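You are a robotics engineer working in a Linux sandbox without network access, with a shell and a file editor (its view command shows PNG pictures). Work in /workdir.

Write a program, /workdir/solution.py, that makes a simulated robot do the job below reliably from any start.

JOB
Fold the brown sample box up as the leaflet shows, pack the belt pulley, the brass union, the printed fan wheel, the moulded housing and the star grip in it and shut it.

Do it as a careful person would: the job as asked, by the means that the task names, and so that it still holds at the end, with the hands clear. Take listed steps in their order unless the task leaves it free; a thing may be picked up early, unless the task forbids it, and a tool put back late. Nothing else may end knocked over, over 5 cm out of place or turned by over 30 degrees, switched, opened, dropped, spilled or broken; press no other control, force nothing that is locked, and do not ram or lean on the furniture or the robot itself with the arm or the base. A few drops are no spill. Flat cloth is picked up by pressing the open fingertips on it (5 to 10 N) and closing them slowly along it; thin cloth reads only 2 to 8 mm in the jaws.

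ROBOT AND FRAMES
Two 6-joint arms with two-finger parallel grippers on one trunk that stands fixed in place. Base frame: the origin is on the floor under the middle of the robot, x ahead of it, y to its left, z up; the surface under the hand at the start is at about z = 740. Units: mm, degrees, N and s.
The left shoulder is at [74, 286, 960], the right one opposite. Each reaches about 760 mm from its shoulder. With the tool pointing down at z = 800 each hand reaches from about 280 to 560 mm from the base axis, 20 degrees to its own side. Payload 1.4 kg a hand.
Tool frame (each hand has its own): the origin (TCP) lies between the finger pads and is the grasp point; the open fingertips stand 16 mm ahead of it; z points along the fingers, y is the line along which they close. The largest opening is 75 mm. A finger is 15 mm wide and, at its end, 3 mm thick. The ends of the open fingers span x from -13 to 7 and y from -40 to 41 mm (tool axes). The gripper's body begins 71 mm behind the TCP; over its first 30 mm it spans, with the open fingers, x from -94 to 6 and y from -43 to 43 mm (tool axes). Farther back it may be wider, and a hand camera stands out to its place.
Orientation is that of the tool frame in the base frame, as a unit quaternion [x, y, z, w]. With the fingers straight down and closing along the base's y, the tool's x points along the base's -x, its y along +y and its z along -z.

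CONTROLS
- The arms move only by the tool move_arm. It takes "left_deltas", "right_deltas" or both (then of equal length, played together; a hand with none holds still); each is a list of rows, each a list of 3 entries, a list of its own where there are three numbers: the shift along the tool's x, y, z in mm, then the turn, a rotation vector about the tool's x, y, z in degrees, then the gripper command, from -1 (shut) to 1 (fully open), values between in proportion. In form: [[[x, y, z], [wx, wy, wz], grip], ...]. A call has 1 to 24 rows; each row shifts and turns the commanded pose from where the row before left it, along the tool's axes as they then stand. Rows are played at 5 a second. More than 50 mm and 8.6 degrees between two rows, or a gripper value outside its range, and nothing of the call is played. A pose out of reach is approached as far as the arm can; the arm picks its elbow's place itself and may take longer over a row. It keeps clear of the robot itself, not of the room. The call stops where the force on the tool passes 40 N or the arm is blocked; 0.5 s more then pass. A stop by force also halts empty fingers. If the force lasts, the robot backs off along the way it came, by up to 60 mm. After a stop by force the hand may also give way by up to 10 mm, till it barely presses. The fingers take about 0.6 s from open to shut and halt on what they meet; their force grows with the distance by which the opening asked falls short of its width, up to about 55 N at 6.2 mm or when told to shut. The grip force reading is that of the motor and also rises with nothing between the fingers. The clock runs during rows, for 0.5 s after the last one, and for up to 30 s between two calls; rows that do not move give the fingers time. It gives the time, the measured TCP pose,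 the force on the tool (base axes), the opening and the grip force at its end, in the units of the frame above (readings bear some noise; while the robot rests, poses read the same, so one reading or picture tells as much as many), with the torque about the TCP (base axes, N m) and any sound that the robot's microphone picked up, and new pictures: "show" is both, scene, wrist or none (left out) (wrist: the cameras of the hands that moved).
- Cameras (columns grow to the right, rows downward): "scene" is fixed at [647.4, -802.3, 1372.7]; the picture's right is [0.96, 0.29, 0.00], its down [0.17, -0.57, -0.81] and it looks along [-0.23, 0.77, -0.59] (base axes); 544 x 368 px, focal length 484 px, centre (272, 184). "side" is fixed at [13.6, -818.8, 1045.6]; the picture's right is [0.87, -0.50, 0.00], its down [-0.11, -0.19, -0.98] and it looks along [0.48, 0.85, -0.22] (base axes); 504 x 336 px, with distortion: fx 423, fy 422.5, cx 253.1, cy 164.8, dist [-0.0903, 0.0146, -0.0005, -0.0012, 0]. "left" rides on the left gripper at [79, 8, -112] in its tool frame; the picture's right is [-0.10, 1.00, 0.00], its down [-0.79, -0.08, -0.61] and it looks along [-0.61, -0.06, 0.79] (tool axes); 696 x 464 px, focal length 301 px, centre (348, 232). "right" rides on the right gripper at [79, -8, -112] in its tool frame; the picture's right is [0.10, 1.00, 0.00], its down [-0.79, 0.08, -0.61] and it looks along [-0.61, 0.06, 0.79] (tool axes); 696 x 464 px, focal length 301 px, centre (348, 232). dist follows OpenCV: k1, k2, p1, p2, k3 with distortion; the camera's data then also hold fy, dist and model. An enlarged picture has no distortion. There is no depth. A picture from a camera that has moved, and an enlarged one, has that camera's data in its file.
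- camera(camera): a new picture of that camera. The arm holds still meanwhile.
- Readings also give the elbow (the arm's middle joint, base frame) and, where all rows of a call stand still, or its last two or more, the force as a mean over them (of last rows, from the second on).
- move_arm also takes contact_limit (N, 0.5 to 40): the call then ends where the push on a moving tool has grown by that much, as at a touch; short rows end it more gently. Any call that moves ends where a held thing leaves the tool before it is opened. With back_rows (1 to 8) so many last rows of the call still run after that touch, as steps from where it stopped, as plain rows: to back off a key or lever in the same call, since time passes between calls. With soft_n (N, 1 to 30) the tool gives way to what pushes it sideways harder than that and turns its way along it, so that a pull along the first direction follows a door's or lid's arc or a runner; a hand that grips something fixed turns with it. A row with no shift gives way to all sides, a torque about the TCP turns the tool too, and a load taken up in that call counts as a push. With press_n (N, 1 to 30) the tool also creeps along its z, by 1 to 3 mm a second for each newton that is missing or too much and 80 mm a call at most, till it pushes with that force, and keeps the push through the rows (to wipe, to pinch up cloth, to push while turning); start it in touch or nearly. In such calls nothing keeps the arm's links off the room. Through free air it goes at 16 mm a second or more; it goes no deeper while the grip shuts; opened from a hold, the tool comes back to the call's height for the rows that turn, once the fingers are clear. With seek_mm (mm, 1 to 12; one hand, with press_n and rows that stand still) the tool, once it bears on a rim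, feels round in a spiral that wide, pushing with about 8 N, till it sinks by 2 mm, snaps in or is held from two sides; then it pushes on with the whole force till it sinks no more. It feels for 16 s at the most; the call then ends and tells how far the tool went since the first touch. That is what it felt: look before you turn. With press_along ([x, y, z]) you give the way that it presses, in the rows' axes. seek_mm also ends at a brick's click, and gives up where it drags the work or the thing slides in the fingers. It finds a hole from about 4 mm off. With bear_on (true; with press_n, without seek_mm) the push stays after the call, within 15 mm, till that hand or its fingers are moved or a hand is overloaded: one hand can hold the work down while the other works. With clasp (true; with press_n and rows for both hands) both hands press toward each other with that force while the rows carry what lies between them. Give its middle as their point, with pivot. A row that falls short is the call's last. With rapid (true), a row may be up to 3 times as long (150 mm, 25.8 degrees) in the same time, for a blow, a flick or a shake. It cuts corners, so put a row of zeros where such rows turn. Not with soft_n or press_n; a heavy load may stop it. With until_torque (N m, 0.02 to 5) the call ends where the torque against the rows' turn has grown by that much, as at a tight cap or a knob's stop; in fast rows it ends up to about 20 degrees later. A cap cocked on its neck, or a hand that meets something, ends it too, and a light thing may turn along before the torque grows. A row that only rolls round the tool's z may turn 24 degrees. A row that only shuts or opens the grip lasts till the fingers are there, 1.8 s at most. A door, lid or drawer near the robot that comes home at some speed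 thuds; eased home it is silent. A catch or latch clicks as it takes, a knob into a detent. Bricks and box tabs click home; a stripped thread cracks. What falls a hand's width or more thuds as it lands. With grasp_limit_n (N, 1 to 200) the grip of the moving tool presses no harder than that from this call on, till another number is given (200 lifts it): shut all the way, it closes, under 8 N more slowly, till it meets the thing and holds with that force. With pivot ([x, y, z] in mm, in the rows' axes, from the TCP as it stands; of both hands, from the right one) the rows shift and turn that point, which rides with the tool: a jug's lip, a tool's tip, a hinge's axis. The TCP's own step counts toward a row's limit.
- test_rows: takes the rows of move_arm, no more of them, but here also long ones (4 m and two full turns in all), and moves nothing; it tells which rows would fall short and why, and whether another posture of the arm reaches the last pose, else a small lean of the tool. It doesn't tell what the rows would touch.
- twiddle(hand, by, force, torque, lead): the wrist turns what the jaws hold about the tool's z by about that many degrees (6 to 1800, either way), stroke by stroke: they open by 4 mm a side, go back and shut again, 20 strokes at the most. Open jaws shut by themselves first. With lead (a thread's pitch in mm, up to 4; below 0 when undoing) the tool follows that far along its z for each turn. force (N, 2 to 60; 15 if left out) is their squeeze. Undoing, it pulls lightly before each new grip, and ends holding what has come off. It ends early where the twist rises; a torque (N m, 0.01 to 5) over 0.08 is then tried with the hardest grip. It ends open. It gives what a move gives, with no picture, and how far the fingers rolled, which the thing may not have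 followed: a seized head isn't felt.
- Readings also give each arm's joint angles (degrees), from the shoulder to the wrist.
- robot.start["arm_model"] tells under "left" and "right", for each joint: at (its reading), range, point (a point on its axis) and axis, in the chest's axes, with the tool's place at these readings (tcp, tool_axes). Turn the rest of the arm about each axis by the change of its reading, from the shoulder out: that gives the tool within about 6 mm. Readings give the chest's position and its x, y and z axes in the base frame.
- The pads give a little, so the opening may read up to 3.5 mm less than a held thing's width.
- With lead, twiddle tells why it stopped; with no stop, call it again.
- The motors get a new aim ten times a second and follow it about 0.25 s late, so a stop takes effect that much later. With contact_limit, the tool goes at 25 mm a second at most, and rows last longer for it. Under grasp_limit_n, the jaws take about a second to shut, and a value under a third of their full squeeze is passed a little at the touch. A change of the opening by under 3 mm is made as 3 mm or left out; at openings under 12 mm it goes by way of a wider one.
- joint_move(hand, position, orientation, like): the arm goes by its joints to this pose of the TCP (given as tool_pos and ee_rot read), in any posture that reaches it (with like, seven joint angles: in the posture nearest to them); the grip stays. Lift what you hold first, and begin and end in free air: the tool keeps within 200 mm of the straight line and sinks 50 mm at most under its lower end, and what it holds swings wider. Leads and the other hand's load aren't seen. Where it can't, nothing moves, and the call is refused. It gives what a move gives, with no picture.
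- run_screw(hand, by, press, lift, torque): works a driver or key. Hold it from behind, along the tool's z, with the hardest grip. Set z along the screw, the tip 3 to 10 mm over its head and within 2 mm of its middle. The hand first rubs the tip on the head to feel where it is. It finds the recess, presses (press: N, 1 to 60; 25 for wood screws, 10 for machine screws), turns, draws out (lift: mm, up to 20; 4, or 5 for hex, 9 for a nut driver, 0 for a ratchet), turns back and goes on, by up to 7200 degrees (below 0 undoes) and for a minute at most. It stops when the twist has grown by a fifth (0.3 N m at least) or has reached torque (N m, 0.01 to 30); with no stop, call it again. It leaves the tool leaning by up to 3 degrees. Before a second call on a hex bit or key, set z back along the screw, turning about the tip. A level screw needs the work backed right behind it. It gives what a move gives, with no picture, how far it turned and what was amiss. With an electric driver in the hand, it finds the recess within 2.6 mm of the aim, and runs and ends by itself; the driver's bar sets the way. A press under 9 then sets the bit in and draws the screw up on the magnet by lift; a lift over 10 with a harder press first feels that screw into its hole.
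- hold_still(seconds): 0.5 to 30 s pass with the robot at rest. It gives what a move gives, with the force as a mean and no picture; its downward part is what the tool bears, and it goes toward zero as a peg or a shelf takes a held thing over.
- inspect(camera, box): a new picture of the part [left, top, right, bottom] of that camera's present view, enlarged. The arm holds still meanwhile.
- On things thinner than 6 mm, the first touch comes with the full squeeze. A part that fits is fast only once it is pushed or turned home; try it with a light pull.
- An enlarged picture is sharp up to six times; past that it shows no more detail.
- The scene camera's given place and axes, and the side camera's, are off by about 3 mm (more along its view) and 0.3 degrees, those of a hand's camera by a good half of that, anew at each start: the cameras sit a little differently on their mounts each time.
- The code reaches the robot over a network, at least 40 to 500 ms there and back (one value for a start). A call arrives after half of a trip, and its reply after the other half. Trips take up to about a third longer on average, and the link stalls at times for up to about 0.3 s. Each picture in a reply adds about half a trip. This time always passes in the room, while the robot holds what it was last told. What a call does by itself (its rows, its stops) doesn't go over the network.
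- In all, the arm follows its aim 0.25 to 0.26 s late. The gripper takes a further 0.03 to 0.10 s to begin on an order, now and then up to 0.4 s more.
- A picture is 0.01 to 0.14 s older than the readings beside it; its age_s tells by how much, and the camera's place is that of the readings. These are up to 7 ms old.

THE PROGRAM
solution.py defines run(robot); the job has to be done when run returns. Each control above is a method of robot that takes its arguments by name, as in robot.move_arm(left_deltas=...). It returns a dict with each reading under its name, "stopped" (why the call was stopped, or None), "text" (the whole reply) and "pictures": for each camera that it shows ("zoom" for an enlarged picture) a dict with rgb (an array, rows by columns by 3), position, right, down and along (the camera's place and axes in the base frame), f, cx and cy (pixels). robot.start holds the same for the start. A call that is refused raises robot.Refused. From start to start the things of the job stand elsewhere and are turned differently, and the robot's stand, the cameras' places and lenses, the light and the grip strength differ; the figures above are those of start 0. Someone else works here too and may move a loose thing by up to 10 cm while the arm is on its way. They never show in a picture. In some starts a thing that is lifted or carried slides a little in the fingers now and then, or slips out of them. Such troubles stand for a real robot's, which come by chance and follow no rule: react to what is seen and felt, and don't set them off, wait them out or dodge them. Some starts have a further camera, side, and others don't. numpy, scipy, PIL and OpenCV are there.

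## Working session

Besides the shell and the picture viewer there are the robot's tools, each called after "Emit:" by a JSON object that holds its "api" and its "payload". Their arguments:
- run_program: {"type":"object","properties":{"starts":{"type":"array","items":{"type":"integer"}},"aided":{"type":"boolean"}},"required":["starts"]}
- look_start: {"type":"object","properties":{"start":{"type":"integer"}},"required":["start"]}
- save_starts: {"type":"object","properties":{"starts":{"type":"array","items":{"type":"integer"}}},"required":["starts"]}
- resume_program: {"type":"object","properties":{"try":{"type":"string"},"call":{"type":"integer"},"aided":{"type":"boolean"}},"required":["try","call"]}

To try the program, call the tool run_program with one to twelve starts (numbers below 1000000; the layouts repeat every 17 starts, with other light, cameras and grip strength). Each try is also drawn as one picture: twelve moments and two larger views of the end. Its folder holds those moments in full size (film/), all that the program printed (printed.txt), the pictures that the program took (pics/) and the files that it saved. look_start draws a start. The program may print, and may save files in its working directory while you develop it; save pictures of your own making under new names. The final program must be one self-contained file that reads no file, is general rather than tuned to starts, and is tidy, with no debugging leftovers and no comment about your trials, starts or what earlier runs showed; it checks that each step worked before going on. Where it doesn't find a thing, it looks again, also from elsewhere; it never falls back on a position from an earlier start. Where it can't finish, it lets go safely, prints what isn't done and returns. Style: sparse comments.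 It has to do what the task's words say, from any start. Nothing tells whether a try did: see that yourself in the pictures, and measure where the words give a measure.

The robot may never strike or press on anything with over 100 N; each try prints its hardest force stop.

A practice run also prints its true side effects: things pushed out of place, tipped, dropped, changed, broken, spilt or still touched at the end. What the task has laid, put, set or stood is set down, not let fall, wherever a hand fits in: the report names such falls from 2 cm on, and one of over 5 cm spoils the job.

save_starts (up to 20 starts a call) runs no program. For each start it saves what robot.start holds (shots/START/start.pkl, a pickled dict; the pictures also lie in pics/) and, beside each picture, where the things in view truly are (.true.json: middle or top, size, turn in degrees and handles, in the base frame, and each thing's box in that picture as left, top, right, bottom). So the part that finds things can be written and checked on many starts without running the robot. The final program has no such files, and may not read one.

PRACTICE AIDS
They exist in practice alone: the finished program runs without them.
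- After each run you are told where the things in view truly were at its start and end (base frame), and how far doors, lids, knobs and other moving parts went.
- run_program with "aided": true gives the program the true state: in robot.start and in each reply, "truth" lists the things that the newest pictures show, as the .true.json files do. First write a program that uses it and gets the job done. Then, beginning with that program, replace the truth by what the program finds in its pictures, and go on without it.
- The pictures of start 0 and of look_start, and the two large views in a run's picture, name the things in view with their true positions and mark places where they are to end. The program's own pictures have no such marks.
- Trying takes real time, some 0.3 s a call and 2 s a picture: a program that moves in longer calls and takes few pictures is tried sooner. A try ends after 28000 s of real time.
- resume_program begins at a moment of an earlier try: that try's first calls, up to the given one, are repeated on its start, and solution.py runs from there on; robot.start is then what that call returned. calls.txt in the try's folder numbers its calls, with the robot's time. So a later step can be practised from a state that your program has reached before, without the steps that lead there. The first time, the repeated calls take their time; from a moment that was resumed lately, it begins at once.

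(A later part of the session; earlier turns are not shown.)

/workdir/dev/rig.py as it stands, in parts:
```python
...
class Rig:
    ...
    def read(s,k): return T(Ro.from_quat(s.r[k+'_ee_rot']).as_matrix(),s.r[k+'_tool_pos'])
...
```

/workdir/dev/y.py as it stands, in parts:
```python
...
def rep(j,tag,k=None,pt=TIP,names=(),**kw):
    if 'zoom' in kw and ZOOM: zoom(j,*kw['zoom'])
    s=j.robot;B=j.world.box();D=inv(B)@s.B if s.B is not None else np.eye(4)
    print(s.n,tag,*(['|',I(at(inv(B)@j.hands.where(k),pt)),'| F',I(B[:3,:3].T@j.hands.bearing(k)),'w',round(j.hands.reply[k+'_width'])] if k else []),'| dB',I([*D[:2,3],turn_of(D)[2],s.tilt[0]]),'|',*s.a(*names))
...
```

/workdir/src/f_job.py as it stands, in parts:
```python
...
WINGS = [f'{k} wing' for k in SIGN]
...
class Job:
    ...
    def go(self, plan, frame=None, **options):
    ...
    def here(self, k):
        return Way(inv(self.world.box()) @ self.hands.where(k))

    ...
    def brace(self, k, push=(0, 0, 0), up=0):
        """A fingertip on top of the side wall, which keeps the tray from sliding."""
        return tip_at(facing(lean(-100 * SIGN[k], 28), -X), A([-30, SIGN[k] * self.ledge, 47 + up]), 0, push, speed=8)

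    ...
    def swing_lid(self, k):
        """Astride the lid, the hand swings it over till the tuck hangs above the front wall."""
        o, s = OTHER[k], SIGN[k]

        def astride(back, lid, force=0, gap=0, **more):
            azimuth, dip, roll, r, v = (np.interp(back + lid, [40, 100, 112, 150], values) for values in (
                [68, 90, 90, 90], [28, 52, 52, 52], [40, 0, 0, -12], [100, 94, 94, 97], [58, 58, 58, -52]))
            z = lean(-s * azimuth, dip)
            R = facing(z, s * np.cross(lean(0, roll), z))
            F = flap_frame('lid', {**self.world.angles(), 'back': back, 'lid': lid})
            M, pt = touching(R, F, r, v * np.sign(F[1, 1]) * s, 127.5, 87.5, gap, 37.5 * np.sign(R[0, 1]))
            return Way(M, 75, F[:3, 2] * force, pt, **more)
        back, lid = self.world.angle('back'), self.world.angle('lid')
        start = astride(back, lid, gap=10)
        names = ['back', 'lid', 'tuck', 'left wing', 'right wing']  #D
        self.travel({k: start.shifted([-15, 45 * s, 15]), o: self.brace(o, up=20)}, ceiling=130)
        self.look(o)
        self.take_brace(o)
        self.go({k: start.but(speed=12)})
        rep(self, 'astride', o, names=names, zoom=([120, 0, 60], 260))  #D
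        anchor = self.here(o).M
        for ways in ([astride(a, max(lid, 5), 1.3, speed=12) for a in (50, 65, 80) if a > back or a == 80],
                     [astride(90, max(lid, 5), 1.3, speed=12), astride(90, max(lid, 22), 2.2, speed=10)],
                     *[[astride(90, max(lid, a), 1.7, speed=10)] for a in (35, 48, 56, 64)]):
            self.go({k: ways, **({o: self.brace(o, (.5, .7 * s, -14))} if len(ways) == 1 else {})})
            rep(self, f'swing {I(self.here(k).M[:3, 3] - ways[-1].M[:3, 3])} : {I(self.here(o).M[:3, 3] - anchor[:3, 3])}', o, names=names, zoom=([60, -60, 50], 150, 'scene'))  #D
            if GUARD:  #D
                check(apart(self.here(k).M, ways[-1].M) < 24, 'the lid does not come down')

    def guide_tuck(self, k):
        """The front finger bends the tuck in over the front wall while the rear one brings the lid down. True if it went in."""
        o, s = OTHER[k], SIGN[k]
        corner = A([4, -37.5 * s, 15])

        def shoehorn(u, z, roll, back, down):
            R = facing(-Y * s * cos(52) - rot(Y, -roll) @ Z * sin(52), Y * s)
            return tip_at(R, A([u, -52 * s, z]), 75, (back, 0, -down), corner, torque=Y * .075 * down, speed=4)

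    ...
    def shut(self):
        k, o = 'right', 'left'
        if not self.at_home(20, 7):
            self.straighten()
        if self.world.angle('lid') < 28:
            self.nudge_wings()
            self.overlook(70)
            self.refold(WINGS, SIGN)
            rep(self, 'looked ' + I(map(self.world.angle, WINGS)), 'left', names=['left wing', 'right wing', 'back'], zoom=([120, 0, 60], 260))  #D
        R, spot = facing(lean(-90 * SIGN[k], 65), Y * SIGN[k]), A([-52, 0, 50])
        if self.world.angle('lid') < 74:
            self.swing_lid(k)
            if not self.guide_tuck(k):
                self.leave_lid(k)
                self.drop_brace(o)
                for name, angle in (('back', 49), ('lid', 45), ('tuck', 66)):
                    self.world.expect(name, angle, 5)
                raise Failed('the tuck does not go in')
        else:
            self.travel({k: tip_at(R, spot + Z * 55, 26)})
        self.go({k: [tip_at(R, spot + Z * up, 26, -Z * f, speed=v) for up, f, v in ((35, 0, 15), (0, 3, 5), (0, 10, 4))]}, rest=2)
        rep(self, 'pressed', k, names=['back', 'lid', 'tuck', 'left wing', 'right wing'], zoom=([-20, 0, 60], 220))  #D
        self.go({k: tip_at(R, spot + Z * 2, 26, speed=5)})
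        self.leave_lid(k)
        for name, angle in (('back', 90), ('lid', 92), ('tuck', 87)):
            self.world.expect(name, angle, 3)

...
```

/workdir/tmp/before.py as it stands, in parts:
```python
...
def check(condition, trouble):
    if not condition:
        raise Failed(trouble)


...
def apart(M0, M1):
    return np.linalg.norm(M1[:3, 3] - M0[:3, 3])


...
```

```bash
cd /workdir && dev/lg 1 | grep -v CLASH | sed -n '/flat/,$p'
```

```text
195 flat | 190 -65 8 | F -2 2 -12 w 22 | dB 21 -3 -1 34 | 80.0 172.0
206 half | dB 21 -3 -1 34 | 109.8 172.0
208 rocked back | 143 91 91 | F -1 -0 -1 w 2 | dB 6 -1 -1 0 | 79.8 79.7 40.2 3.6 64.5
209 rest | dB 5 -2 -1 0 | 58.8 83.8 39.7 0.6 64.5
210 seen 72 69 | dB 6 -2 -1 0 | 58.8 83.8
# pack 210 572
212 seen  | dB 5 -2 -1 0 |
# shut 212 579
214 nudged | 148 70 92 | F 2 -1 -1 w 0 | dB 2 5 4 0 | 58.5 91.0 34.0 -0.3 64.5
  look 216 left [84 20] [ 10.7 -14.8   0.1]
216 looked 54 98 | 104 89 99 | F -0 -0 -1 w 75 | dB 5 -3 -0 0 | 58.5 91.0 34.0
219 brace | -29 85 47 | F 1 -2 -16 w 0 | dB 4 -2 0 0 |
220 astride | -29 85 47 | F 2 -1 -15 w 0 | dB 4 -2 0 0 | (34.0) -0.3 64.5 (58.5) 91.0
221 swing -4 -3 -3 : 0 -0 -0 | -29 85 47 | F 2 -0 -15 w 0 | dB 4 -2 0 0 | (34.0) 5.1 64.5 58.5 91.0
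222 swing -1 -3 -2 : 0 -0 -0 | -29 85 47 | F 1 -3 -16 w 0 | dB 4 -3 -1 0 | (34.0) 22.3 64.5 58.5 91.0
223 swing 2 -8 -2 : -0 -1 -0 | -29 84 47 | F 0 -1 -15 w 0 | dB 3 -3 -1 0 | (34.0) 33.8 64.3 58.8 91.0
224 swing 14 -10 2 : -0 -1 -0 | -29 84 47 | F 1 -1 -15 w 0 | dB 3 -3 -1 0 | (34.0) 38.7 64.1 62.9 91.0
225 swing 20 -10 5 : -0 -1 -0 | -29 84 47 | F 0 -0 -15 w 0 | dB 3 -3 -1 0 | (34.0) 42.9 64.1 66.6 (91.0)
226 swing 30 -7 12 : -0 -1 -0 | -29 84 47 | F 1 -1 -16 w 0 | dB 3 -3 -1 0 | (34.0) 43.0 64.1 66.5 (91.0)
227 before -55 47 83 | -20 49 95 | F -4 2 -4 w 75 | dB 3 -3 -1 0 | (34.0) 42.9 64.1 66.4 (91.0)
228 push -49 0.4 -36 51 66 | 0 54 77 | F 3 3 -7 w 75 | dB 3 -3 -1 0 | (34.0) 47.4 66.5 63.9 (91.0)
229 down -33 53 66 | 2 56 78 | F -1 5 -17 w 75 | dB 3 -3 -1 0 | (34.0) 48.0 67.8 63.0 (91.0)
231 before -58 49 79 | -22 51 91 | F -3 2 -4 w 75 | dB -4 -5 -5 0 | (34.0) 43.7 64.9 62.4 (91.0)
232 push -53 0.4 -37 50 63 | -1 53 75 | F 3 5 -7 w 75 | dB -3 -6 -4 0 | 83.7 50.6 68.4 58.4 (91.0)
233 down -36 52 64 | -0 55 76 | F -1 3 -17 w 75 | dB -3 -6 -4 0 | 83.8 51.1 68.5 57.5 (91.0)
235 before -60 49 78 | -24 50 90 | F -2 2 -6 w 75 | dB -9 -6 -7 0 | (83.8) 44.2 63.5 59.9 (91.0)
236 push -57 0.4 -40 52 64 | -4 55 76 | F 3 4 -8 w 75 | dB -8 -6 -7 0 | 82.4 52.1 70.0 56.1 (91.0)
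237 down -38 54 63 | -3 57 75 | F 2 3 -14 w 75 | dB -8 -6 -7 0 | 81.6 53.5 71.8 54.1 (91.0)
239 before -59 50 77 | -23 52 89 | F -3 1 -5 w 75 | dB -13 -7 -9 0 | (81.6) 42.8 65.0 54.9 (91.0)
240 push -61 0.4 -40 54 64 | -5 57 76 | F 4 4 -8 w 75 | dB -12 -7 -9 0 | 80.7 53.8 73.1 54.7 (91.0)
241 down -37 55 63 | -2 58 76 | F 3 4 -14 w 75 | dB -11 -6 -8 0 | 78.7 55.9 74.5 52.1 (91.0)
FAILED 245 the tuck does not go in ['shut']
```

```bash
cd /workdir && python3 - <<'E'
p='src/f_job.py';s=open(p).read()
a=s.index("        anchor = self.here(o).M\n");b=s.index("    def guide_tuck(self, k):")
s=s[:a]+'''        anchor = self.here(o).M
        stages = [(a, 5, 1.3) for a in (50, 65, 80, 90) if a > back] + [(90, 22, 2.2)] + [(90, a, 1.7) for a in (35, 48, 64)]
        for back, angle, force in stages:
            way = astride(back, max(lid, angle), force, speed=11)
            self.go({k: way, o: self.brace(o, (1.5 if angle < 30 else .5, .7 * s, -14))})
            rep(self, f'swing {I(self.here(k).M[:3, 3] - way.M[:3, 3])} : {I(self.here(o).M[:3, 3] - anchor[:3, 3])}', o, names=names, zoom=([60, -60, 50], 150, 'scene'))  #D
            check(apart(self.here(k).M, way.M) < 24 and apart(self.here(o).M, anchor) < 14, 'the lid does not come down')

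'''+s[b:]
s=s.replace("""'back'], zoom=([120, 0, 60], 260))  #D
        R, spot""","""'back'], zoom=([120, 0, 60], 260))  #D
            check(min(map(self.world.angle, WINGS)) > 82, 'a wing stands out')
        R, spot""")
open(p,'w').write(s)
E
sed -n '/def swing_lid/,/def guide_tuck/p' src/f_job.py | tail -22; sed -n '/def shut/,/R, spot/p' src/f_job.py; dev/b ZOOM=False && python3 dev/fake.py 13 | tail -30; cat dev/sum
```

```text
            z = lean(-s * azimuth, dip)
            R = facing(z, s * np.cross(lean(0, roll), z))
            F = flap_frame('lid', {**self.world.angles(), 'back': back, 'lid': lid})
            M, pt = touching(R, F, r, v * np.sign(F[1, 1]) * s, 127.5, 87.5, gap, 37.5 * np.sign(R[0, 1]))
            return Way(M, 75, F[:3, 2] * force, pt, **more)
        back, lid = self.world.angle('back'), self.world.angle('lid')
        start = astride(back, lid, gap=10)
        names = ['back', 'lid', 'tuck', 'left wing', 'right wing']  #D
        self.travel({k: start.shifted([-15, 45 * s, 15]), o: self.brace(o, up=20)}, ceiling=130)
        self.look(o)
        self.take_brace(o)
        self.go({k: start.but(speed=12)})
        rep(self, 'astride', o, names=names, zoom=([120, 0, 60], 260))  #D
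        anchor = self.here(o).M
        stages = [(a, 5, 1.3) for a in (50, 65, 80, 90) if a > back] + [(90, 22, 2.2)] + [(90, a, 1.7) for a in (35, 48, 64)]
        for back, angle, force in stages:
            way = astride(back, max(lid, angle), force, speed=11)
            self.go({k: way, o: self.brace(o, (1.5 if angle < 30 else .5, .7 * s, -14))})
            rep(self, f'swing {I(self.here(k).M[:3, 3] - way.M[:3, 3])} : {I(self.here(o).M[:3, 3] - anchor[:3, 3])}', o, names=names, zoom=([60, -60, 50], 150, 'scene'))  #D
            check(apart(self.here(k).M, way.M) < 24 and apart(self.here(o).M, anchor) < 14, 'the lid does not come down')

    def guide_tuck(self, k):
    def shut(self):
        k, o = 'right', 'left'
        if not self.at_home(20, 7):
            self.straighten()
        if self.world.angle('lid') < 28:
            self.nudge_wings()
            self.overlook(70)
            self.refold(WINGS, SIGN)
            rep(self, 'looked ' + I(map(self.world.angle, WINGS)), 'left', names=['left wing', 'right wing', 'back'], zoom=([120, 0, 60], 260))  #D
            check(min(map(self.world.angle, WINGS)) > 82, 'a wing stands out')
        R, spot = facing(lean(-90 * SIGN[k], 65), Y * SIGN[k]), A([-52, 0, 50])
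layout 13 sim time 680
   right side CLASH 46 box left 4
   wings CLASH 149 box left 2
#!/bin/bash
# dev/sum RUN : one line per notable event
cd /workdir; date; for d in runs/$1*; do echo "== ${d##*/} $(grep '^#' $d/log.txt | tail -1) | $(tail -1 $d/log.txt | cut -c1-70)"; grep -E "FAILED|STOP|SHORT|LIMIT|refold|slipped|recovered|Traceback|Error|CLASH.*(hands|table)|resync" $d/log.txt | cut -c1-${2:-130} | head -${3:-12}; done
```

Emit:
{"api": "run_program", "payload": {"starts": [6005,6006,6007,6008,6009,6010,6011,6012,6013,6014,6015,6016], "aided": true}}

```text
start 6005: the program ran to its end; ended at 949 s after 292 calls; force stops 0; side effects: none; picture: runs/098_start6005/film.png
truly, at the start (base frame, mm): brown sample box middle [415.0, -13.0, 741.0], turned -87.0 degrees; belt pulley middle [312.0, 252.0, 748.0], turned -93.0 degrees; brown sample box inside top [417.0, -12.0, 743.0], turned -87.0 degrees; brass union middle [420.0, 229.0, 749.0], turned -16.0 degrees; printed fan wheel middle [242.0, -194.0, 749.0], turned -96.0 degrees; moulded housing middle [392.0, -239.0, 748.0], turned 61.0 degrees; star grip middle [308.0, -313.0, 749.0], turned -71.0 degrees; brown sample box right front ear middle [328.0, -132.0, 741.0], turned to -0.0 degrees (shut 90.0, open 0.0); brown sample box right side middle [422.0, -127.0, 741.0], turned to 0.0 degrees (shut 90.0, open 0.0); brown sample box left front ear middle [314.0, 96.0, 741.0], turned to -0.0 degrees (shut 90.0, open 0.0); brown sample box left side middle [408.0, 101.0, 741.0], turned to 0.0 degrees (shut 90.0, open 0.0); brown sample box front wall middle [324.0, -18.0, 741.0], turned to -0.0 degrees (shut 90.0, open 0.0); brown sample box wall top middle [298.0, -20.0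, 741.0], turned to -0.0 degrees (shut 90.0, open 0.0); brown sample box right back ear middle [513.0, -121.0, 741.0], turned to 0.0 degrees (shut 90.0, open 0.0); brown sample box inner wall middle [272.0, -21.0, 741.0], turned to 0.0 degrees (shut 90.0, open 0.0); brown sample box left back ear middle [499.0, 107.0, 741.0], turned to 0.0 degrees (shut 90.0, open 0.0)
truly, at the end (base frame, mm): brown sample box middle [345.0, 4.0, 741.0], turned -88.0 degrees; belt pulley middle [378.0, 33.0, 751.0], turned -10.0 degrees; brown sample box inside top [346.0, 4.0, 743.0], turned -88.0 degrees; brass union middle [318.0, 49.0, 752.0], turned -88.0 degrees; printed fan wheel middle [376.0, -21.0, 752.0], turned 17.0 degrees; moulded housing middle [333.0, 2.0, 751.0], turned 92.0 degrees; star grip middle [322.0, -44.0, 752.0], turned 110.0 degrees; brown sample box right lid wing middle [352.0, -80.0, 766.0], turned to 99.3 degrees (shut 90.0, open 0.0); brown sample box right side middle [347.0, -87.0, 764.0], turned to 90.8 degrees (shut 90.0, open 0.0); brown sample box left lid wing middle [347.0, 87.0, 767.0], turned to 103.2 degrees (shut 90.0, open 0.0); brown sample box left side middle [342.0, 95.0, 764.0], turned to 90.5 degrees (shut 90.0, open 0.0); brown sample box right back ear middle [412.0, -60.0, 764.0], turned to 89.4 degrees (shut 90.0, open 0.0); brown sample box left back ear middle [409.0, 72.0, 764.0], turned to 89.4 degrees (shut 90.0, open 0.0); brown sample box lid middle [352.0, 4.0, 783.0], turned to 95.5 degrees (shut 90.0, open 0.0); brown sample box right front ear middle [280.0, -60.0, 764.0], turned to 89.6 degrees (shut 90.0, open 0.0); brown sample box left front ear middle [277.0, 65.0, 764.0], turned to 89.6 degrees (shut 90.0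, open 0.0)
truly, parts that move: brown sample box right front ear turns from 90 (shut) to 0 (open) degrees: -0 at the start, -2.1 to 113.8 on the way, 89.6 at the end; brown sample box right side turns from 90 (shut) to 0 (open) degrees: 0 at the start, -0.1 to 135.5 on the way, 90.8 at the end; brown sample box left front ear turns from 90 (shut) to 0 (open) degrees: -0 at the start, -3.1 to 112.9 on the way, 89.6 at the end; brown sample box left side turns from 90 (shut) to 0 (open) degrees: 0 at the start, -0.1 to 136 on the way, 90.5 at the end; brown sample box front wall turns from 90 (shut) to 0 (open) degrees: -0 at the start, -0.1 to 90.7 on the way, 89.4 at the end; brown sample box wall top turns from 90 (shut) to 0 (open) degrees: -0 at the start, -0 to 93.8 on the way, 84.3 at the end; brown sample box right back ear turns from 90 (shut) to 0 (open) degrees: 0 at the start, -2.1 to 171.9 on the way, 89.4 at the end; brown sample box inner wall turns from 90 (shut) to 0 (open) degrees: 0 at the start, 0 to 107.1 on the way, 94.7 at the end

start 6006: the program ran to its end; ended at 903 s after 287 calls; force stops 0; side effects: none; picture: runs/098_start6006/film.png
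truly, at the start (base frame, mm): brown sample box middle [279.0, 120.0, 741.0], turned -80.0 degrees; belt pulley middle [248.0, 306.0, 748.0], turned -101.0 degrees; brown sample box inside top [280.0, 120.0, 743.0], turned -80.0 degrees; brass union middle [384.0, 323.0, 749.0], turned 8.0 degrees; printed fan wheel middle [255.0, -187.0, 749.0], turned -70.0 degrees; moulded housing middle [353.0, -193.0, 748.0], turned 71.0 degrees; star grip middle [307.0, -301.0, 749.0], turned -94.0 degrees; brown sample box left back ear middle [349.0, 248.0, 741.0], turned to 0.0 degrees (shut 90.0, open 0.0); brown sample box left side middle [259.0, 232.0, 741.0], turned to 0.0 degrees (shut 90.0, open 0.0); brown sample box back wall middle [369.0, 136.0, 741.0], turned to -0.0 degrees (shut 90.0, open 0.0); brown sample box left lid wing middle [439.0, 253.0, 741.0], turned to 0.0 degrees (shut 90.0, open 0.0); brown sample box lid middle [454.0, 150.0, 741.0], turned to -0.0 degrees (shut 90.0, open 0.0); brown sample box left front ear middle [166.0, 216.0, 741.0], turned to -0.0 degrees (shut 90.0, open 0.0); brown sample box right side middle [298.0, 7.0, 741.0], turned to 0.0 degrees (shut 90.0, open 0.0); brown sample box front wall middle [188.0, 104.0, 741.0], turned to -0.0 degrees (shut 90.0, open 0.0); brown sample box right front ear middle [205.0, -9.0, 741.0], turned to -0.0 degrees (shut 90.0, open 0.0)
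truly, at the end (base frame, mm): brown sample box middle [363.0, 7.0, 741.0], turned -88.0 degrees; belt pulley middle [391.0, 39.0, 751.0], turned 114.0 degrees; brown sample box inside top [365.0, 7.0, 743.0], turned -88.0 degrees; brass union middle [335.0, 53.0, 752.0], turned -89.0 degrees; printed fan wheel middle [396.0, -23.0, 752.0], turned 78.0 degrees; moulded housing middle [349.0, 3.0, 751.0], turned 98.0 degrees; star grip middle [343.0, -45.0, 752.0], turned 114.0 degrees; brown sample box left lid wing middle [365.0, 90.0, 767.0], turned to 103.3 degrees (shut 90.0, open 0.0); brown sample box left side middle [360.0, 98.0, 764.0], turned to 89.7 degrees (shut 90.0, open 0.0); brown sample box right lid wing middle [371.0, -78.0, 766.0], turned to 98.7 degrees (shut 90.0, open 0.0); brown sample box right side middle [367.0, -85.0, 764.0], turned to 90.0 degrees (shut 90.0, open 0.0); brown sample box right back ear middle [432.0, -57.0, 764.0], turned to 89.4 degrees (shut 90.0, open 0.0); brown sample box left back ear middle [427.0, 75.0, 764.0], turned to 89.4 degrees (shut 90.0, open 0.0); brown sample box lid middle [370.0, 7.0, 783.0], turned to 95.4 degrees (shut 90.0, open 0.0); brown sample box right front ear middle [300.0, -59.0, 764.0], turned to 89.6 degrees (shut 90.0, open 0.0); brown sample box back wall middle [433.0, 9.0, 764.0], turned to 87.4 degrees (shut 90.0, open 0.0)
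truly, parts that move: brown sample box left back ear turns from 90 (shut) to 0 (open) degrees: 0 at the start, -1.1 to 171.8 on the way, 89.4 at the end; brown sample box left side turns from 90 (shut) to 0 (open) degrees: 0 at the start, -0.1 to 134.5 on the way, 89.7 at the end; brown sample box back wall turns from 90 (shut) to 0 (open) degrees: -0 at the start, -0.7 to 87.4 on the way, 87.4 at the end; brown sample box left lid wing turns from 90 (shut) to 0 (open) degrees: 0 at the start, 0 to 172 on the way, 103.3 at the end; brown sample box lid turns from 90 (shut) to 0 (open) degrees: -0 at the start, -1.7 to 95.5 on the way, 95.4 at the end; brown sample box left front ear turns from 90 (shut) to 0 (open) degrees: -0 at the start, -0.6 to 119 on the way, 89.6 at the end; brown sample box right side turns from 90 (shut) to 0 (open) degrees: 0 at the start, 0 to 134.8 on the way, 90 at the end; brown sample box front wall turns from 90 (shut) to 0 (open) degrees: -0 at the start, -0.1 to 90.7 on the way, 89.4 at the end

start 6007: the program ran to its end; ended at 797 s after 272 calls; force stops 0; side effects: none; picture: runs/098_start6007/film.png
truly, at the start (base frame, mm): brown sample box middle [473.0, 78.0, 741.0], turned -85.0 degrees; belt pulley middle [316.0, 366.0, 748.0], turned -71.0 degrees; brown sample box inside top [475.0, 78.0, 743.0], turned -85.0 degrees; brass union middle [428.0, 377.0, 749.0], turned 1.0 degrees; printed fan wheel middle [335.0, -113.0, 749.0], turned -101.0 degrees; moulded housing middle [439.0, -145.0, 748.0], turned 111.0 degrees; star grip middle [401.0, -229.0, 749.0], turned -103.0 degrees; brown sample box right front ear middle [390.0, -45.0, 741.0], turned to -0.0 degrees (shut 90.0, open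 0.0); brown sample box left front ear middle [368.0, 182.0, 741.0], turned to -0.0 degrees (shut 90.0, open 0.0); brown sample box left side middle [462.0, 191.0, 741.0], turned to 0.0 degrees (shut 90.0, open 0.0); brown sample box inner wall middle [331.0, 64.0, 741.0], turned to 0.0 degrees (shut 90.0, open 0.0); brown sample box wall top middle [356.0, 66.0, 741.0], turned to -0.0 degrees (shut 90.0, open 0.0); brown sample box front wall middle [382.0, 69.0, 741.0], turned to -0.0 degrees (shut 90.0, open 0.0); brown sample box right side middle [484.0, -36.0, 741.0], turned to 0.0 degrees (shut 90.0, open 0.0); brown sample box left back ear middle [553.0, 200.0, 741.0], turned to 0.0 degrees (shut 90.0, open 0.0); brown sample box right back ear middle [575.0, -27.0, 741.0], turned to 0.0 degrees (shut 90.0, open 0.0)
truly, at the end (base frame, mm): brown sample box middle [337.0, -4.0, 741.0], turned -91.0 degrees; belt pulley middle [313.0, 46.0, 751.0], turned 139.0 degrees; brown sample box inside top [339.0, -4.0, 743.0], turned -91.0 degrees; brass union middle [368.0, 22.0, 752.0], turned -91.0 degrees; printed fan wheel middle [312.0, -53.0, 752.0], turned -70.0 degrees; moulded housing middle [325.0, -5.0, 751.0], turned -91.0 degrees; star grip middle [367.0, -30.0, 752.0], turned 70.0 degrees; brown sample box left lid wing middle [343.0, 79.0, 767.0], turned to 103.3 degrees (shut 90.0, open 0.0); brown sample box left side middle [338.0, 88.0, 764.0], turned to 89.7 degrees (shut 90.0, open 0.0); brown sample box right lid wing middle [341.0, -89.0, 767.0], turned to 97.7 degrees (shut 90.0, open 0.0); brown sample box right side middle [336.0, -95.0, 764.0], turned to 90.4 degrees (shut 90.0, open 0.0); brown sample box left back ear middle [404.0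, 62.0, 764.0], turned to 89.4 degrees (shut 90.0, open 0.0); brown sample box right back ear middle [402.0, -70.0, 764.0], turned to 89.4 degrees (shut 90.0, open 0.0); brown sample box lid middle [344.0, -4.0, 783.0], turned to 95.2 degrees (shut 90.0, open 0.0); brown sample box left front ear middle [272.0, 60.0, 764.0], turned to 89.6 degrees (shut 90.0, open 0.0); brown sample box right front ear middle [270.0, -66.0, 764.0], turned to 89.6 degrees (shut 90.0, open 0.0)
truly, parts that move: brown sample box right front ear turns from 90 (shut) to 0 (open) degrees: -0 at the start, -3.7 to 112.8 on the way, 89.6 at the end; brown sample box left front ear turns from 90 (shut) to 0 (open) degrees: -0 at the start, -3.5 to 115.4 on the way, 89.6 at the end; brown sample box left side turns from 90 (shut) to 0 (open) degrees: 0 at the start, -0.1 to 136.2 on the way, 89.7 at the end; brown sample box inner wall turns from 90 (shut) to 0 (open) degrees: 0 at the start, 0 to 108.7 on the way, 93.2 at the end; brown sample box wall top turns from 90 (shut) to 0 (open) degrees: -0 at the start, -0 to 95.8 on the way, 85.8 at the end; brown sample box front wall turns from 90 (shut) to 0 (open) degrees: -0 at the start, -0.1 to 90.7 on the way, 89.4 at the end; brown sample box right side turns from 90 (shut) to 0 (open) degrees: 0 at the start, -0.1 to 136.3 on the way, 90.4 at the end; brown sample box left back ear turns from 90 (shut) to 0 (open) degrees: 0 at the start, -3.5 to 172 on the way, 89.4 at the end

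start 6008: the program ran to its end; ended at 793 s after 264 calls; force stops 0; side effects: none; picture: runs/098_start6008/film.png
truly, at the start (base frame, mm): brown sample box middle [347.0, -33.0, 741.0], turned -110.0 degrees; belt pulley middle [299.0, 173.0, 748.0], turned -94.0 degrees; brown sample box inside top [348.0, -34.0, 743.0], turned -110.0 degrees; brass union middle [406.0, 222.0, 749.0], turned 9.0 degrees; printed fan wheel middle [250.0, -296.0, 749.0], turned -75.0 degrees; moulded housing middle [396.0, -290.0, 748.0], turned 62.0 degrees; star grip middle [314.0, -336.0, 749.0], turned -97.0 degrees; brown sample box left front ear middle [296.0, 106.0, 741.0], turned to -0.0 degrees (shut 90.0, open 0.0); brown sample box right back ear middle [394.0, -172.0, 741.0], turned to 0.0 degrees (shut 90.0, open 0.0); brown sample box right side middle [308.0, -141.0, 741.0], turned to 0.0 degrees (shut 90.0, open 0.0); brown sample box left side middle [385.0, 74.0, 741.0], turned to 0.0 degrees (shut 90.0, open 0.0); brown sample box front wall middle [260.0, -2.0, 741.0], turned to -0.0 degrees (shut 90.0, open 0.0); brown sample box wall top middle [236.0, 6.0, 741.0], turned to -0.0 degrees (shut 90.0, open 0.0); brown sample box inner wall middle [212.0, 15.0, 741.0], turned to 0.0 degrees (shut 90.0, open 0.0); brown sample box right lid wing middle [482.0, -193.0, 741.0], turned to 0.0 degrees (shut 90.0, open 0.0); brown sample box right front ear middle [219.0, -109.0, 741.0], turned to -0.0 degrees (shut 90.0, open 0.0)
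truly, at the end (base frame, mm): brown sample box middle [333.0, 4.0, 741.0], turned -88.0 degrees; belt pulley middle [309.0, 48.0, 751.0], turned 145.0 degrees; brown sample box inside top [335.0, 4.0, 743.0], turned -88.0 degrees; brass union middle [364.0, 34.0, 752.0], turned -149.0 degrees; printed fan wheel middle [311.0, -49.0, 752.0], turned 67.0 degrees; moulded housing middle [319.0, 1.0, 751.0], turned 92.0 degrees; star grip middle [365.0, -24.0, 752.0], turned 110.0 degrees; brown sample box left lid wing middle [334.0, 87.0, 768.0], turned to 103.2 degrees (shut 90.0, open 0.0); brown sample box right lid wing middle [342.0, -80.0, 768.0], turned to 99.1 degrees (shut 90.0, open 0.0); brown sample box left side middle [329.0, 95.0, 764.0], turned to 90.0 degrees (shut 90.0, open 0.0); brown sample box right side middle [337.0, -88.0, 764.0], turned to 89.5 degrees (shut 90.0, open 0.0); brown sample box left back ear middle [396.0, 73.0, 764.0], turned to 89.4 degrees (shut 90.0, open 0.0); brown sample box right back ear middle [402.0, -60.0, 764.0], turned to 89.4 degrees (shut 90.0, open 0.0); brown sample box lid middle [340.0, 4.0, 785.0], turned to 94.0 degrees (shut 90.0, open 0.0); brown sample box right front ear middle [270.0, -62.0, 764.0], turned to 89.6 degrees (shut 90.0, open 0.0); brown sample box left front ear middle [265.0, 64.0, 764.0], turned to 89.6 degrees (shut 90.0, open 0.0)
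truly, parts that move: brown sample box left front ear turns from 90 (shut) to 0 (open) degrees: -0 at the start, -3.9 to 117.2 on the way, 89.6 at the end; brown sample box right back ear turns from 90 (shut) to 0 (open) degrees: 0 at the start, -2.5 to 171.6 on the way, 89.4 at the end; brown sample box right side turns from 90 (shut) to 0 (open) degrees: 0 at the start, 0 to 135.7 on the way, 89.5 at the end; brown sample box left side turns from 90 (shut) to 0 (open) degrees: 0 at the start, -0.1 to 136.4 on the way, 90 at the end; brown sample box front wall turns from 90 (shut) to 0 (open) degrees: -0 at the start, -0.1 to 90.7 on the way, 89.4 at the end; brown sample box wall top turns from 90 (shut) to 0 (open) degrees: -0 at the start, -0 to 97.7 on the way, 85.7 at the end; brown sample box inner wall turns from 90 (shut) to 0 (open) degrees: 0 at the start, 0 to 108.8 on the way, 93.3 at the end; brown sample box right lid wing turns from 90 (shut) to 0 (open) degrees: 0 at the start, 0 to 172 on the way, 99.1 at the end

start 6009: the program ran to its end; ended at 796 s after 269 calls; force stops 0; side effects: none; picture: runs/098_start6009/film.png
truly, at the start (base frame, mm): brown sample box middle [392.0, -5.0, 741.0], turned -97.0 degrees; belt pulley middle [305.0, 289.0, 748.0], turned -92.0 degrees; brown sample box inside top [394.0, -6.0, 743.0], turned -97.0 degrees; brass union middle [390.0, 301.0, 749.0], turned -5.0 degrees; printed fan wheel middle [242.0, -178.0, 749.0], turned -111.0 degrees; moulded housing middle [408.0, -207.0, 748.0], turned 101.0 degrees; star grip middle [349.0, -298.0, 749.0], turned -94.0 degrees; brown sample box left front ear middle [313.0, 120.0, 741.0], turned to -0.0 degrees (shut 90.0,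 open 0.0); brown sample box right side middle [378.0, -119.0, 741.0], turned to 0.0 degrees (shut 90.0, open 0.0); brown sample box left side middle [407.0, 108.0, 741.0], turned to 0.0 degrees (shut 90.0, open 0.0); brown sample box right front ear middle [284.0, -107.0, 741.0], turned to -0.0 degrees (shut 90.0, open 0.0); brown sample box front wall middle [301.0, 6.0, 741.0], turned to -0.0 degrees (shut 90.0, open 0.0); brown sample box wall top middle [276.0, 9.0, 741.0], turned to -0.0 degrees (shut 90.0, open 0.0); brown sample box inner wall middle [250.0, 13.0, 741.0], turned to 0.0 degrees (shut 90.0, open 0.0); brown sample box right back ear middle [468.0, -130.0, 741.0], turned to 0.0 degrees (shut 90.0, open 0.0); brown sample box left back ear middle [497.0, 96.0, 741.0], turned to 0.0 degrees (shut 90.0, open 0.0)
truly, at the end (base frame, mm): brown sample box middle [350.0, 1.0, 741.0], turned -90.0 degrees; belt pulley middle [325.0, 44.0, 751.0], turned 141.0 degrees; brown sample box inside top [352.0, 1.0, 743.0], turned -90.0 degrees; brass union middle [381.0, 25.0, 752.0], turned -90.0 degrees; printed fan wheel middle [328.0, -46.0, 752.0], turned -61.0 degrees; moulded housing middle [339.0, -2.0, 751.0], turned -90.0 degrees; star grip middle [383.0, -25.0, 752.0], turned 111.0 degrees; brown sample box right lid wing middle [356.0, -83.0, 766.0], turned to 99.4 degrees (shut 90.0, open 0.0); brown sample box left lid wing middle [355.0, 85.0, 767.0], turned to 103.2 degrees (shut 90.0, open 0.0); brown sample box left side middle [350.0, 93.0, 764.0], turned to 90.1 degrees (shut 90.0, open 0.0); brown sample box right side middle [351.0, -90.0, 764.0], turned to 90.1 degrees (shut 90.0, open 0.0); brown sample box right back ear middle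 [417.0, -64.0, 764.0], turned to 89.4 degrees (shut 90.0, open 0.0); brown sample box left back ear middle [416.0, 68.0, 764.0], turned to 89.4 degrees (shut 90.0, open 0.0); brown sample box lid middle [357.0, 1.0, 783.0], turned to 95.5 degrees (shut 90.0, open 0.0); brown sample box left front ear middle [284.0, 64.0, 764.0], turned to 89.6 degrees (shut 90.0, open 0.0); brown sample box right front ear middle [285.0, -62.0, 764.0], turned to 89.6 degrees (shut 90.0, open 0.0)
truly, parts that move: brown sample box left front ear turns from 90 (shut) to 0 (open) degrees: -0 at the start, -2.1 to 118.3 on the way, 89.6 at the end; brown sample box right side turns from 90 (shut) to 0 (open) degrees: 0 at the start, -0.1 to 135.9 on the way, 90.1 at the end; brown sample box left side turns from 90 (shut) to 0 (open) degrees: 0 at the start, -0.1 to 135.4 on the way, 90.1 at the end; brown sample box right front ear turns from 90 (shut) to 0 (open) degrees: -0 at the start, -2.9 to 113.3 on the way, 89.6 at the end; brown sample box front wall turns from 90 (shut) to 0 (open) degrees: -0 at the start, -0.1 to 90.7 on the way, 89.4 at the end; brown sample box wall top turns from 90 (shut) to 0 (open) degrees: -0 at the start, -0.1 to 95.9 on the way, 84.4 at the end; brown sample box inner wall turns from 90 (shut) to 0 (open) degrees: 0 at the start, 0 to 106.6 on the way, 94.6 at the end; brown sample box right back ear turns from 90 (shut) to 0 (open) degrees: 0 at the start, -2.9 to 170.9 on the way, 89.4 at the end

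start 6010: the program ran to its end; ended at 881 s after 282 calls; force stops 0; side effects: none; picture: runs/098_start6010/film.png
truly, at the start (base frame, mm): brown sample box middle [443.0, -13.0, 741.0], turned -117.0 degrees; belt pulley middle [338.0, 215.0, 748.0], turned -118.0 degrees; brown sample box inside top [444.0, -14.0, 743.0], turned -117.0 degrees; brass union middle [473.0, 261.0, 749.0], turned 2.0 degrees; printed fan wheel middle [318.0, -198.0, 749.0], turned -75.0 degrees; moulded housing middle [461.0, -244.0, 748.0], turned 85.0 degrees; star grip middle [395.0, -344.0, 749.0], turned -124.0 degrees; brown sample box right side middle [392.0, -115.0, 741.0], turned to 0.0 degrees (shut 90.0, open 0.0); brown sample box inner wall middle [315.0, 51.0, 741.0], turned to 0.0 degrees (shut 90.0, open 0.0); brown sample box wall top middle [338.0, 40.0, 741.0], turned to -0.0 degrees (shut 90.0, open 0.0); brown sample box right front ear middle [307.0, -73.0, 741.0], turned to -0.0 degrees (shut 90.0, open 0.0); brown sample box right back ear middle [473.0, -156.0, 741.0], turned to 0.0 degrees (shut 90.0, open 0.0); brown sample box front wall middle [361.0, 28.0, 741.0], turned to -0.0 degrees (shut 90.0, open 0.0); brown sample box left front ear middle [410.0, 131.0, 741.0], turned to -0.0 degrees (shut 90.0, open 0.0); brown sample box right lid wing middle [558.0, -187.0, 741.0], turned to 0.0 degrees (shut 90.0, open 0.0); brown sample box back wall middle [525.0, -54.0, 741.0], turned to -0.0 degrees (shut 90.0, open 0.0)
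truly, at the end (base frame, mm): brown sample box middle [344.0, 0.0, 741.0], turned -88.0 degrees; belt pulley middle [317.0, 45.0, 751.0], turned 121.0 degrees; brown sample box inside top [346.0, 0.0, 743.0], turned -88.0 degrees; brass union middle [373.0, 27.0, 752.0], turned -149.0 degrees; printed fan wheel middle [321.0, -48.0, 752.0], turned 3.0 degrees; moulded housing middle [379.0, -31.0, 751.0], turned -89.0 degrees; star grip middle [331.0, -3.0, 752.0], turned 37.0 degrees; brown sample box right lid wing middle [351.0, -84.0, 766.0], turned to 99.9 degrees (shut 90.0, open 0.0); brown sample box left lid wing middle [347.0, 83.0, 767.0], turned to 103.2 degrees (shut 90.0, open 0.0); brown sample box right side middle [346.0, -92.0, 764.0], turned to 89.9 degrees (shut 90.0, open 0.0); brown sample box left side middle [341.0, 91.0, 764.0], turned to 90.8 degrees (shut 90.0, open 0.0); brown sample box right back ear middle [412.0, -64.0, 764.0], turned to 89.4 degrees (shut 90.0, open 0.0); brown sample box left back ear middle [408.0, 67.0, 764.0], turned to 89.4 degrees (shut 90.0, open 0.0); brown sample box lid middle [351.0, 0.0, 783.0], turned to 95.5 degrees (shut 90.0, open 0.0); brown sample box right front ear middle [280.0, -65.0, 764.0], turned to 89.6 degrees (shut 90.0, open 0.0); brown sample box left front ear middle [276.0, 60.0, 764.0], turned to 89.6 degrees (shut 90.0, open 0.0)
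truly, parts that move: brown sample box right side turns from 90 (shut) to 0 (open) degrees: 0 at the start, -0.1 to 135.7 on the way, 89.9 at the end; brown sample box inner wall turns from 90 (shut) to 0 (open) degrees: 0 at the start, 0 to 109.4 on the way, 93.6 at the end; brown sample box wall top turns from 90 (shut) to 0 (open) degrees: -0 at the start, -0 to 96.8 on the way, 85.5 at the end; brown sample box right front ear turns from 90 (shut) to 0 (open) degrees: -0 at the start, -2.5 to 112.8 on the way, 89.6 at the end; brown sample box right back ear turns from 90 (shut) to 0 (open) degrees: 0 at the start, -2.4 to 172 on the way, 89.4 at the end; brown sample box front wall turns from 90 (shut) to 0 (open) degrees: -0 at the start, -0.1 to 90.7 on the way, 89.4 at the end; brown sample box left front ear turns from 90 (shut) to 0 (open) degrees: -0 at the start, -2.9 to 116.1 on the way, 89.6 at the end; brown sample box right lid wing turns from 90 (shut) to 0 (open) degrees: 0 at the start, 0 to 172 on the way, 99.9 at the end

start 6011: the program ran to its end; ended at 765 s after 263 calls; force stops 0; side effects: none; picture: runs/098_start6011/film.png
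truly, at the start (base frame, mm): brown sample box middle [326.0, 14.0, 741.0], turned -117.0 degrees; belt pulley middle [267.0, 270.0, 748.0], turned -84.0 degrees; brown sample box inside top [328.0, 13.0, 743.0], turned -117.0 degrees; brass union middle [421.0, 281.0, 749.0], turned -29.0 degrees; printed fan wheel middle [274.0, -223.0, 749.0], turned -80.0 degrees; moulded housing middle [348.0, -209.0, 748.0], turned 78.0 degrees; star grip middle [343.0, -292.0, 749.0], turned -113.0 degrees; brown sample box left front ear middle [295.0, 159.0, 741.0], turned to -0.0 degrees (shut 90.0, open 0.0); brown sample box right side middle [274.0, -87.0, 741.0], turned to 0.0 degrees (shut 90.0, open 0.0); brown sample box left side middle [379.0, 115.0, 741.0], turned to 0.0 degrees (shut 90.0, open 0.0); brown sample box right back ear middle [355.0, -129.0, 741.0], turned to 0.0 degrees (shut 90.0, open 0.0); brown sample box front wall middle [245.0, 56.0, 741.0], turned to -0.0 degrees (shut 90.0, open 0.0); brown sample box wall top middle [222.0, 68.0, 741.0], turned to -0.0 degrees (shut 90.0, open 0.0); brown sample box inner wall middle [199.0, 80.0, 741.0], turned to 0.0 degrees (shut 90.0, open 0.0); brown sample box right front ear middle [190.0, -44.0, 741.0], turned to -0.0 degrees (shut 90.0, open 0.0); brown sample box back wall middle [408.0, -28.0, 741.0], turned to -0.0 degrees (shut 90.0, open 0.0)
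truly, at the end (base frame, mm): brown sample box middle [322.0, -2.0, 741.0], turned -90.0 degrees; belt pulley middle [296.0, 36.0, 751.0], turned 143.0 degrees; brown sample box inside top [324.0, -2.0, 743.0], turned -90.0 degrees; brass union middle [353.0, 20.0, 752.0], turned 151.0 degrees; printed fan wheel middle [301.0, -51.0, 752.0], turned 12.0 degrees; moulded housing middle [311.0, -8.0, 751.0], turned -90.0 degrees; star grip middle [354.0, -30.0, 752.0], turned 72.0 degrees; brown sample box right lid wing middle [328.0, -87.0, 766.0], turned to 98.4 degrees (shut 90.0, open 0.0); brown sample box left lid wing middle [327.0, 81.0, 767.0], turned to 103.2 degrees (shut 90.0, open 0.0); brown sample box right side middle [323.0, -94.0, 764.0], turned to 90.0 degrees (shut 90.0, open 0.0); brown sample box left side middle [322.0, 89.0, 764.0], turned to 90.7 degrees (shut 90.0, open 0.0); brown sample box left back ear middle [388.0, 64.0, 764.0], turned to 89.4 degrees (shut 90.0, open 0.0); brown sample box right back ear middle [389.0, -68.0, 764.0], turned to 89.4 degrees (shut 90.0, open 0.0); brown sample box lid middle [329.0, -2.0, 783.0], turned to 95.5 degrees (shut 90.0, open 0.0); brown sample box right front ear middle [257.0, -66.0, 764.0], turned to 89.6 degrees (shut 90.0, open 0.0); brown sample box left front ear middle [256.0, 60.0, 764.0], turned to 89.6 degrees (shut 90.0, open 0.0)
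truly, parts that move: brown sample box left front ear turns from 90 (shut) to 0 (open) degrees: -0 at the start, -4.5 to 115.2 on the way, 89.6 at the end; brown sample box right side turns from 90 (shut) to 0 (open) degrees: 0 at the start, -0.1 to 135.8 on the way, 90 at the end; brown sample box left side turns from 90 (shut) to 0 (open) degrees: 0 at the start, -0.1 to 136.7 on the way, 90.7 at the end; brown sample box right back ear turns from 90 (shut) to 0 (open) degrees: 0 at the start, -2.8 to 172 on the way, 89.4 at the end; brown sample box front wall turns from 90 (shut) to 0 (open) degrees: -0 at the start, -0.1 to 90.7 on the way, 89.4 at the end; brown sample box wall top turns from 90 (shut) to 0 (open) degrees: -0 at the start, -0 to 96.6 on the way, 86.7 at the end; brown sample box inner wall turns from 90 (shut) to 0 (open) degrees: 0 at the start, 0 to 109.3 on the way, 92.4 at the end; brown sample box right front ear turns from 90 (shut) to 0 (open) degrees: -0 at the start, -2.8 to 113.3 on the way, 89.6 at the end

start 6012: the program ran to its end; ended at 777 s after 275 calls; force stops 0; side effects: none; picture: runs/098_start6012/film.png
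truly, at the start (base frame, mm): brown sample box middle [468.0, -31.0, 741.0], turned -125.0 degrees; belt pulley middle [357.0, 247.0, 748.0], turned -105.0 degrees; brown sample box inside top [470.0, -32.0, 743.0], turned -125.0 degrees; brass union middle [495.0, 242.0, 749.0], turned 10.0 degrees; printed fan wheel middle [347.0, -205.0, 749.0], turned -81.0 degrees; moulded housing middle [489.0, -260.0, 748.0], turned 79.0 degrees; star grip middle [414.0, -308.0, 749.0], turned -80.0 degrees; brown sample box inner wall middle [351.0, 50.0, 741.0], turned to 0.0 degrees (shut 90.0, open 0.0); brown sample box wall top middle [372.0, 35.0, 741.0], turned to -0.0 degrees (shut 90.0, open 0.0); brown sample box front wall middle [393.0, 21.0, 741.0], turned to -0.0 degrees (shut 90.0, open 0.0); brown sample box left front ear middle [455.0, 116.0, 741.0], turned to -0.0 degrees (shut 90.0, open 0.0); brown sample box right front ear middle [326.0, -72.0, 741.0], turned to -0.0 degrees (shut 90.0, open 0.0); brown sample box left side middle [533.0, 63.0, 741.0], turned to 0.0 degrees (shut 90.0, open 0.0); brown sample box right side middle [404.0, -125.0, 741.0], turned to 0.0 degrees (shut 90.0, open 0.0); brown sample box back wall middle [544.0, -83.0, 741.0], turned to -0.0 degrees (shut 90.0, open 0.0); brown sample box left back ear middle [608.0, 11.0, 741.0], turned to 0.0 degrees (shut 90.0, open 0.0)
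truly, at the end (base frame, mm): brown sample box middle [364.0, 0.0, 741.0], turned -93.0 degrees; belt pulley middle [342.0, 49.0, 751.0], turned 118.0 degrees; brown sample box inside top [366.0, 0.0, 743.0], turned -93.0 degrees; brass union middle [396.0, 25.0, 752.0], turned -153.0 degrees; printed fan wheel middle [335.0, -43.0, 752.0], turned 67.0 degrees; moulded housing middle [391.0, -26.0, 751.0], turned -94.0 degrees; star grip middle [350.0, 2.0, 752.0], turned 104.0 degrees; brown sample box left lid wing middle [374.0, 83.0, 767.0], turned to 103.2 degrees (shut 90.0, open 0.0); brown sample box left side middle [369.0, 91.0, 764.0], turned to 91.0 degrees (shut 90.0, open 0.0); brown sample box right lid wing middle [365.0, -85.0, 766.0], turned to 98.7 degrees (shut 90.0, open 0.0); brown sample box right side middle [360.0, -91.0, 764.0], turned to 91.2 degrees (shut 90.0, open 0.0); brown sample box left back ear middle [434.0, 62.0, 763.0], turned to 89.4 degrees (shut 90.0, open 0.0); brown sample box right back ear middle [427.0, -69.0, 763.0], turned to 89.4 degrees (shut 90.0, open 0.0); brown sample box lid middle [371.0, -1.0, 783.0], turned to 95.5 degrees (shut 90.0, open 0.0); brown sample box right front ear middle [295.0, -59.0, 763.0], turned to 89.6 degrees (shut 90.0, open 0.0); brown sample box left front ear middle [302.0, 66.0, 764.0], turned to 89.6 degrees (shut 90.0, open 0.0)
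truly, parts that move: brown sample box inner wall turns from 90 (shut) to 0 (open) degrees: 0 at the start, 0 to 110.4 on the way, 95.1 at the end; brown sample box wall top turns from 90 (shut) to 0 (open) degrees: -0 at the start, -0 to 95.9 on the way, 84 at the end; brown sample box front wall turns from 90 (shut) to 0 (open) degrees: -0 at the start, -0.1 to 90.7 on the way, 89.4 at the end; brown sample box left front ear turns from 90 (shut) to 0 (open) degrees: -0 at the start, -2.2 to 119 on the way, 89.6 at the end; brown sample box right front ear turns from 90 (shut) to 0 (open) degrees: -0 at the start, -3.3 to 112.8 on the way, 89.6 at the end; brown sample box left side turns from 90 (shut) to 0 (open) degrees: 0 at the start, -0.1 to 135.5 on the way, 91 at the end; brown sample box right side turns from 90 (shut) to 0 (open) degrees: 0 at the start, -0.1 to 136.1 on the way, 91.2 at the end; brown sample box back wall turns from 90 (shut) to 0 (open) degrees: -0 at the start, -0.7 to 39 on the way, 27.8 at the end

start 6013: the program ran to its end; ended at 894 s after 278 calls; force stops 0; side effects: none; picture: runs/098_start6013/film.png
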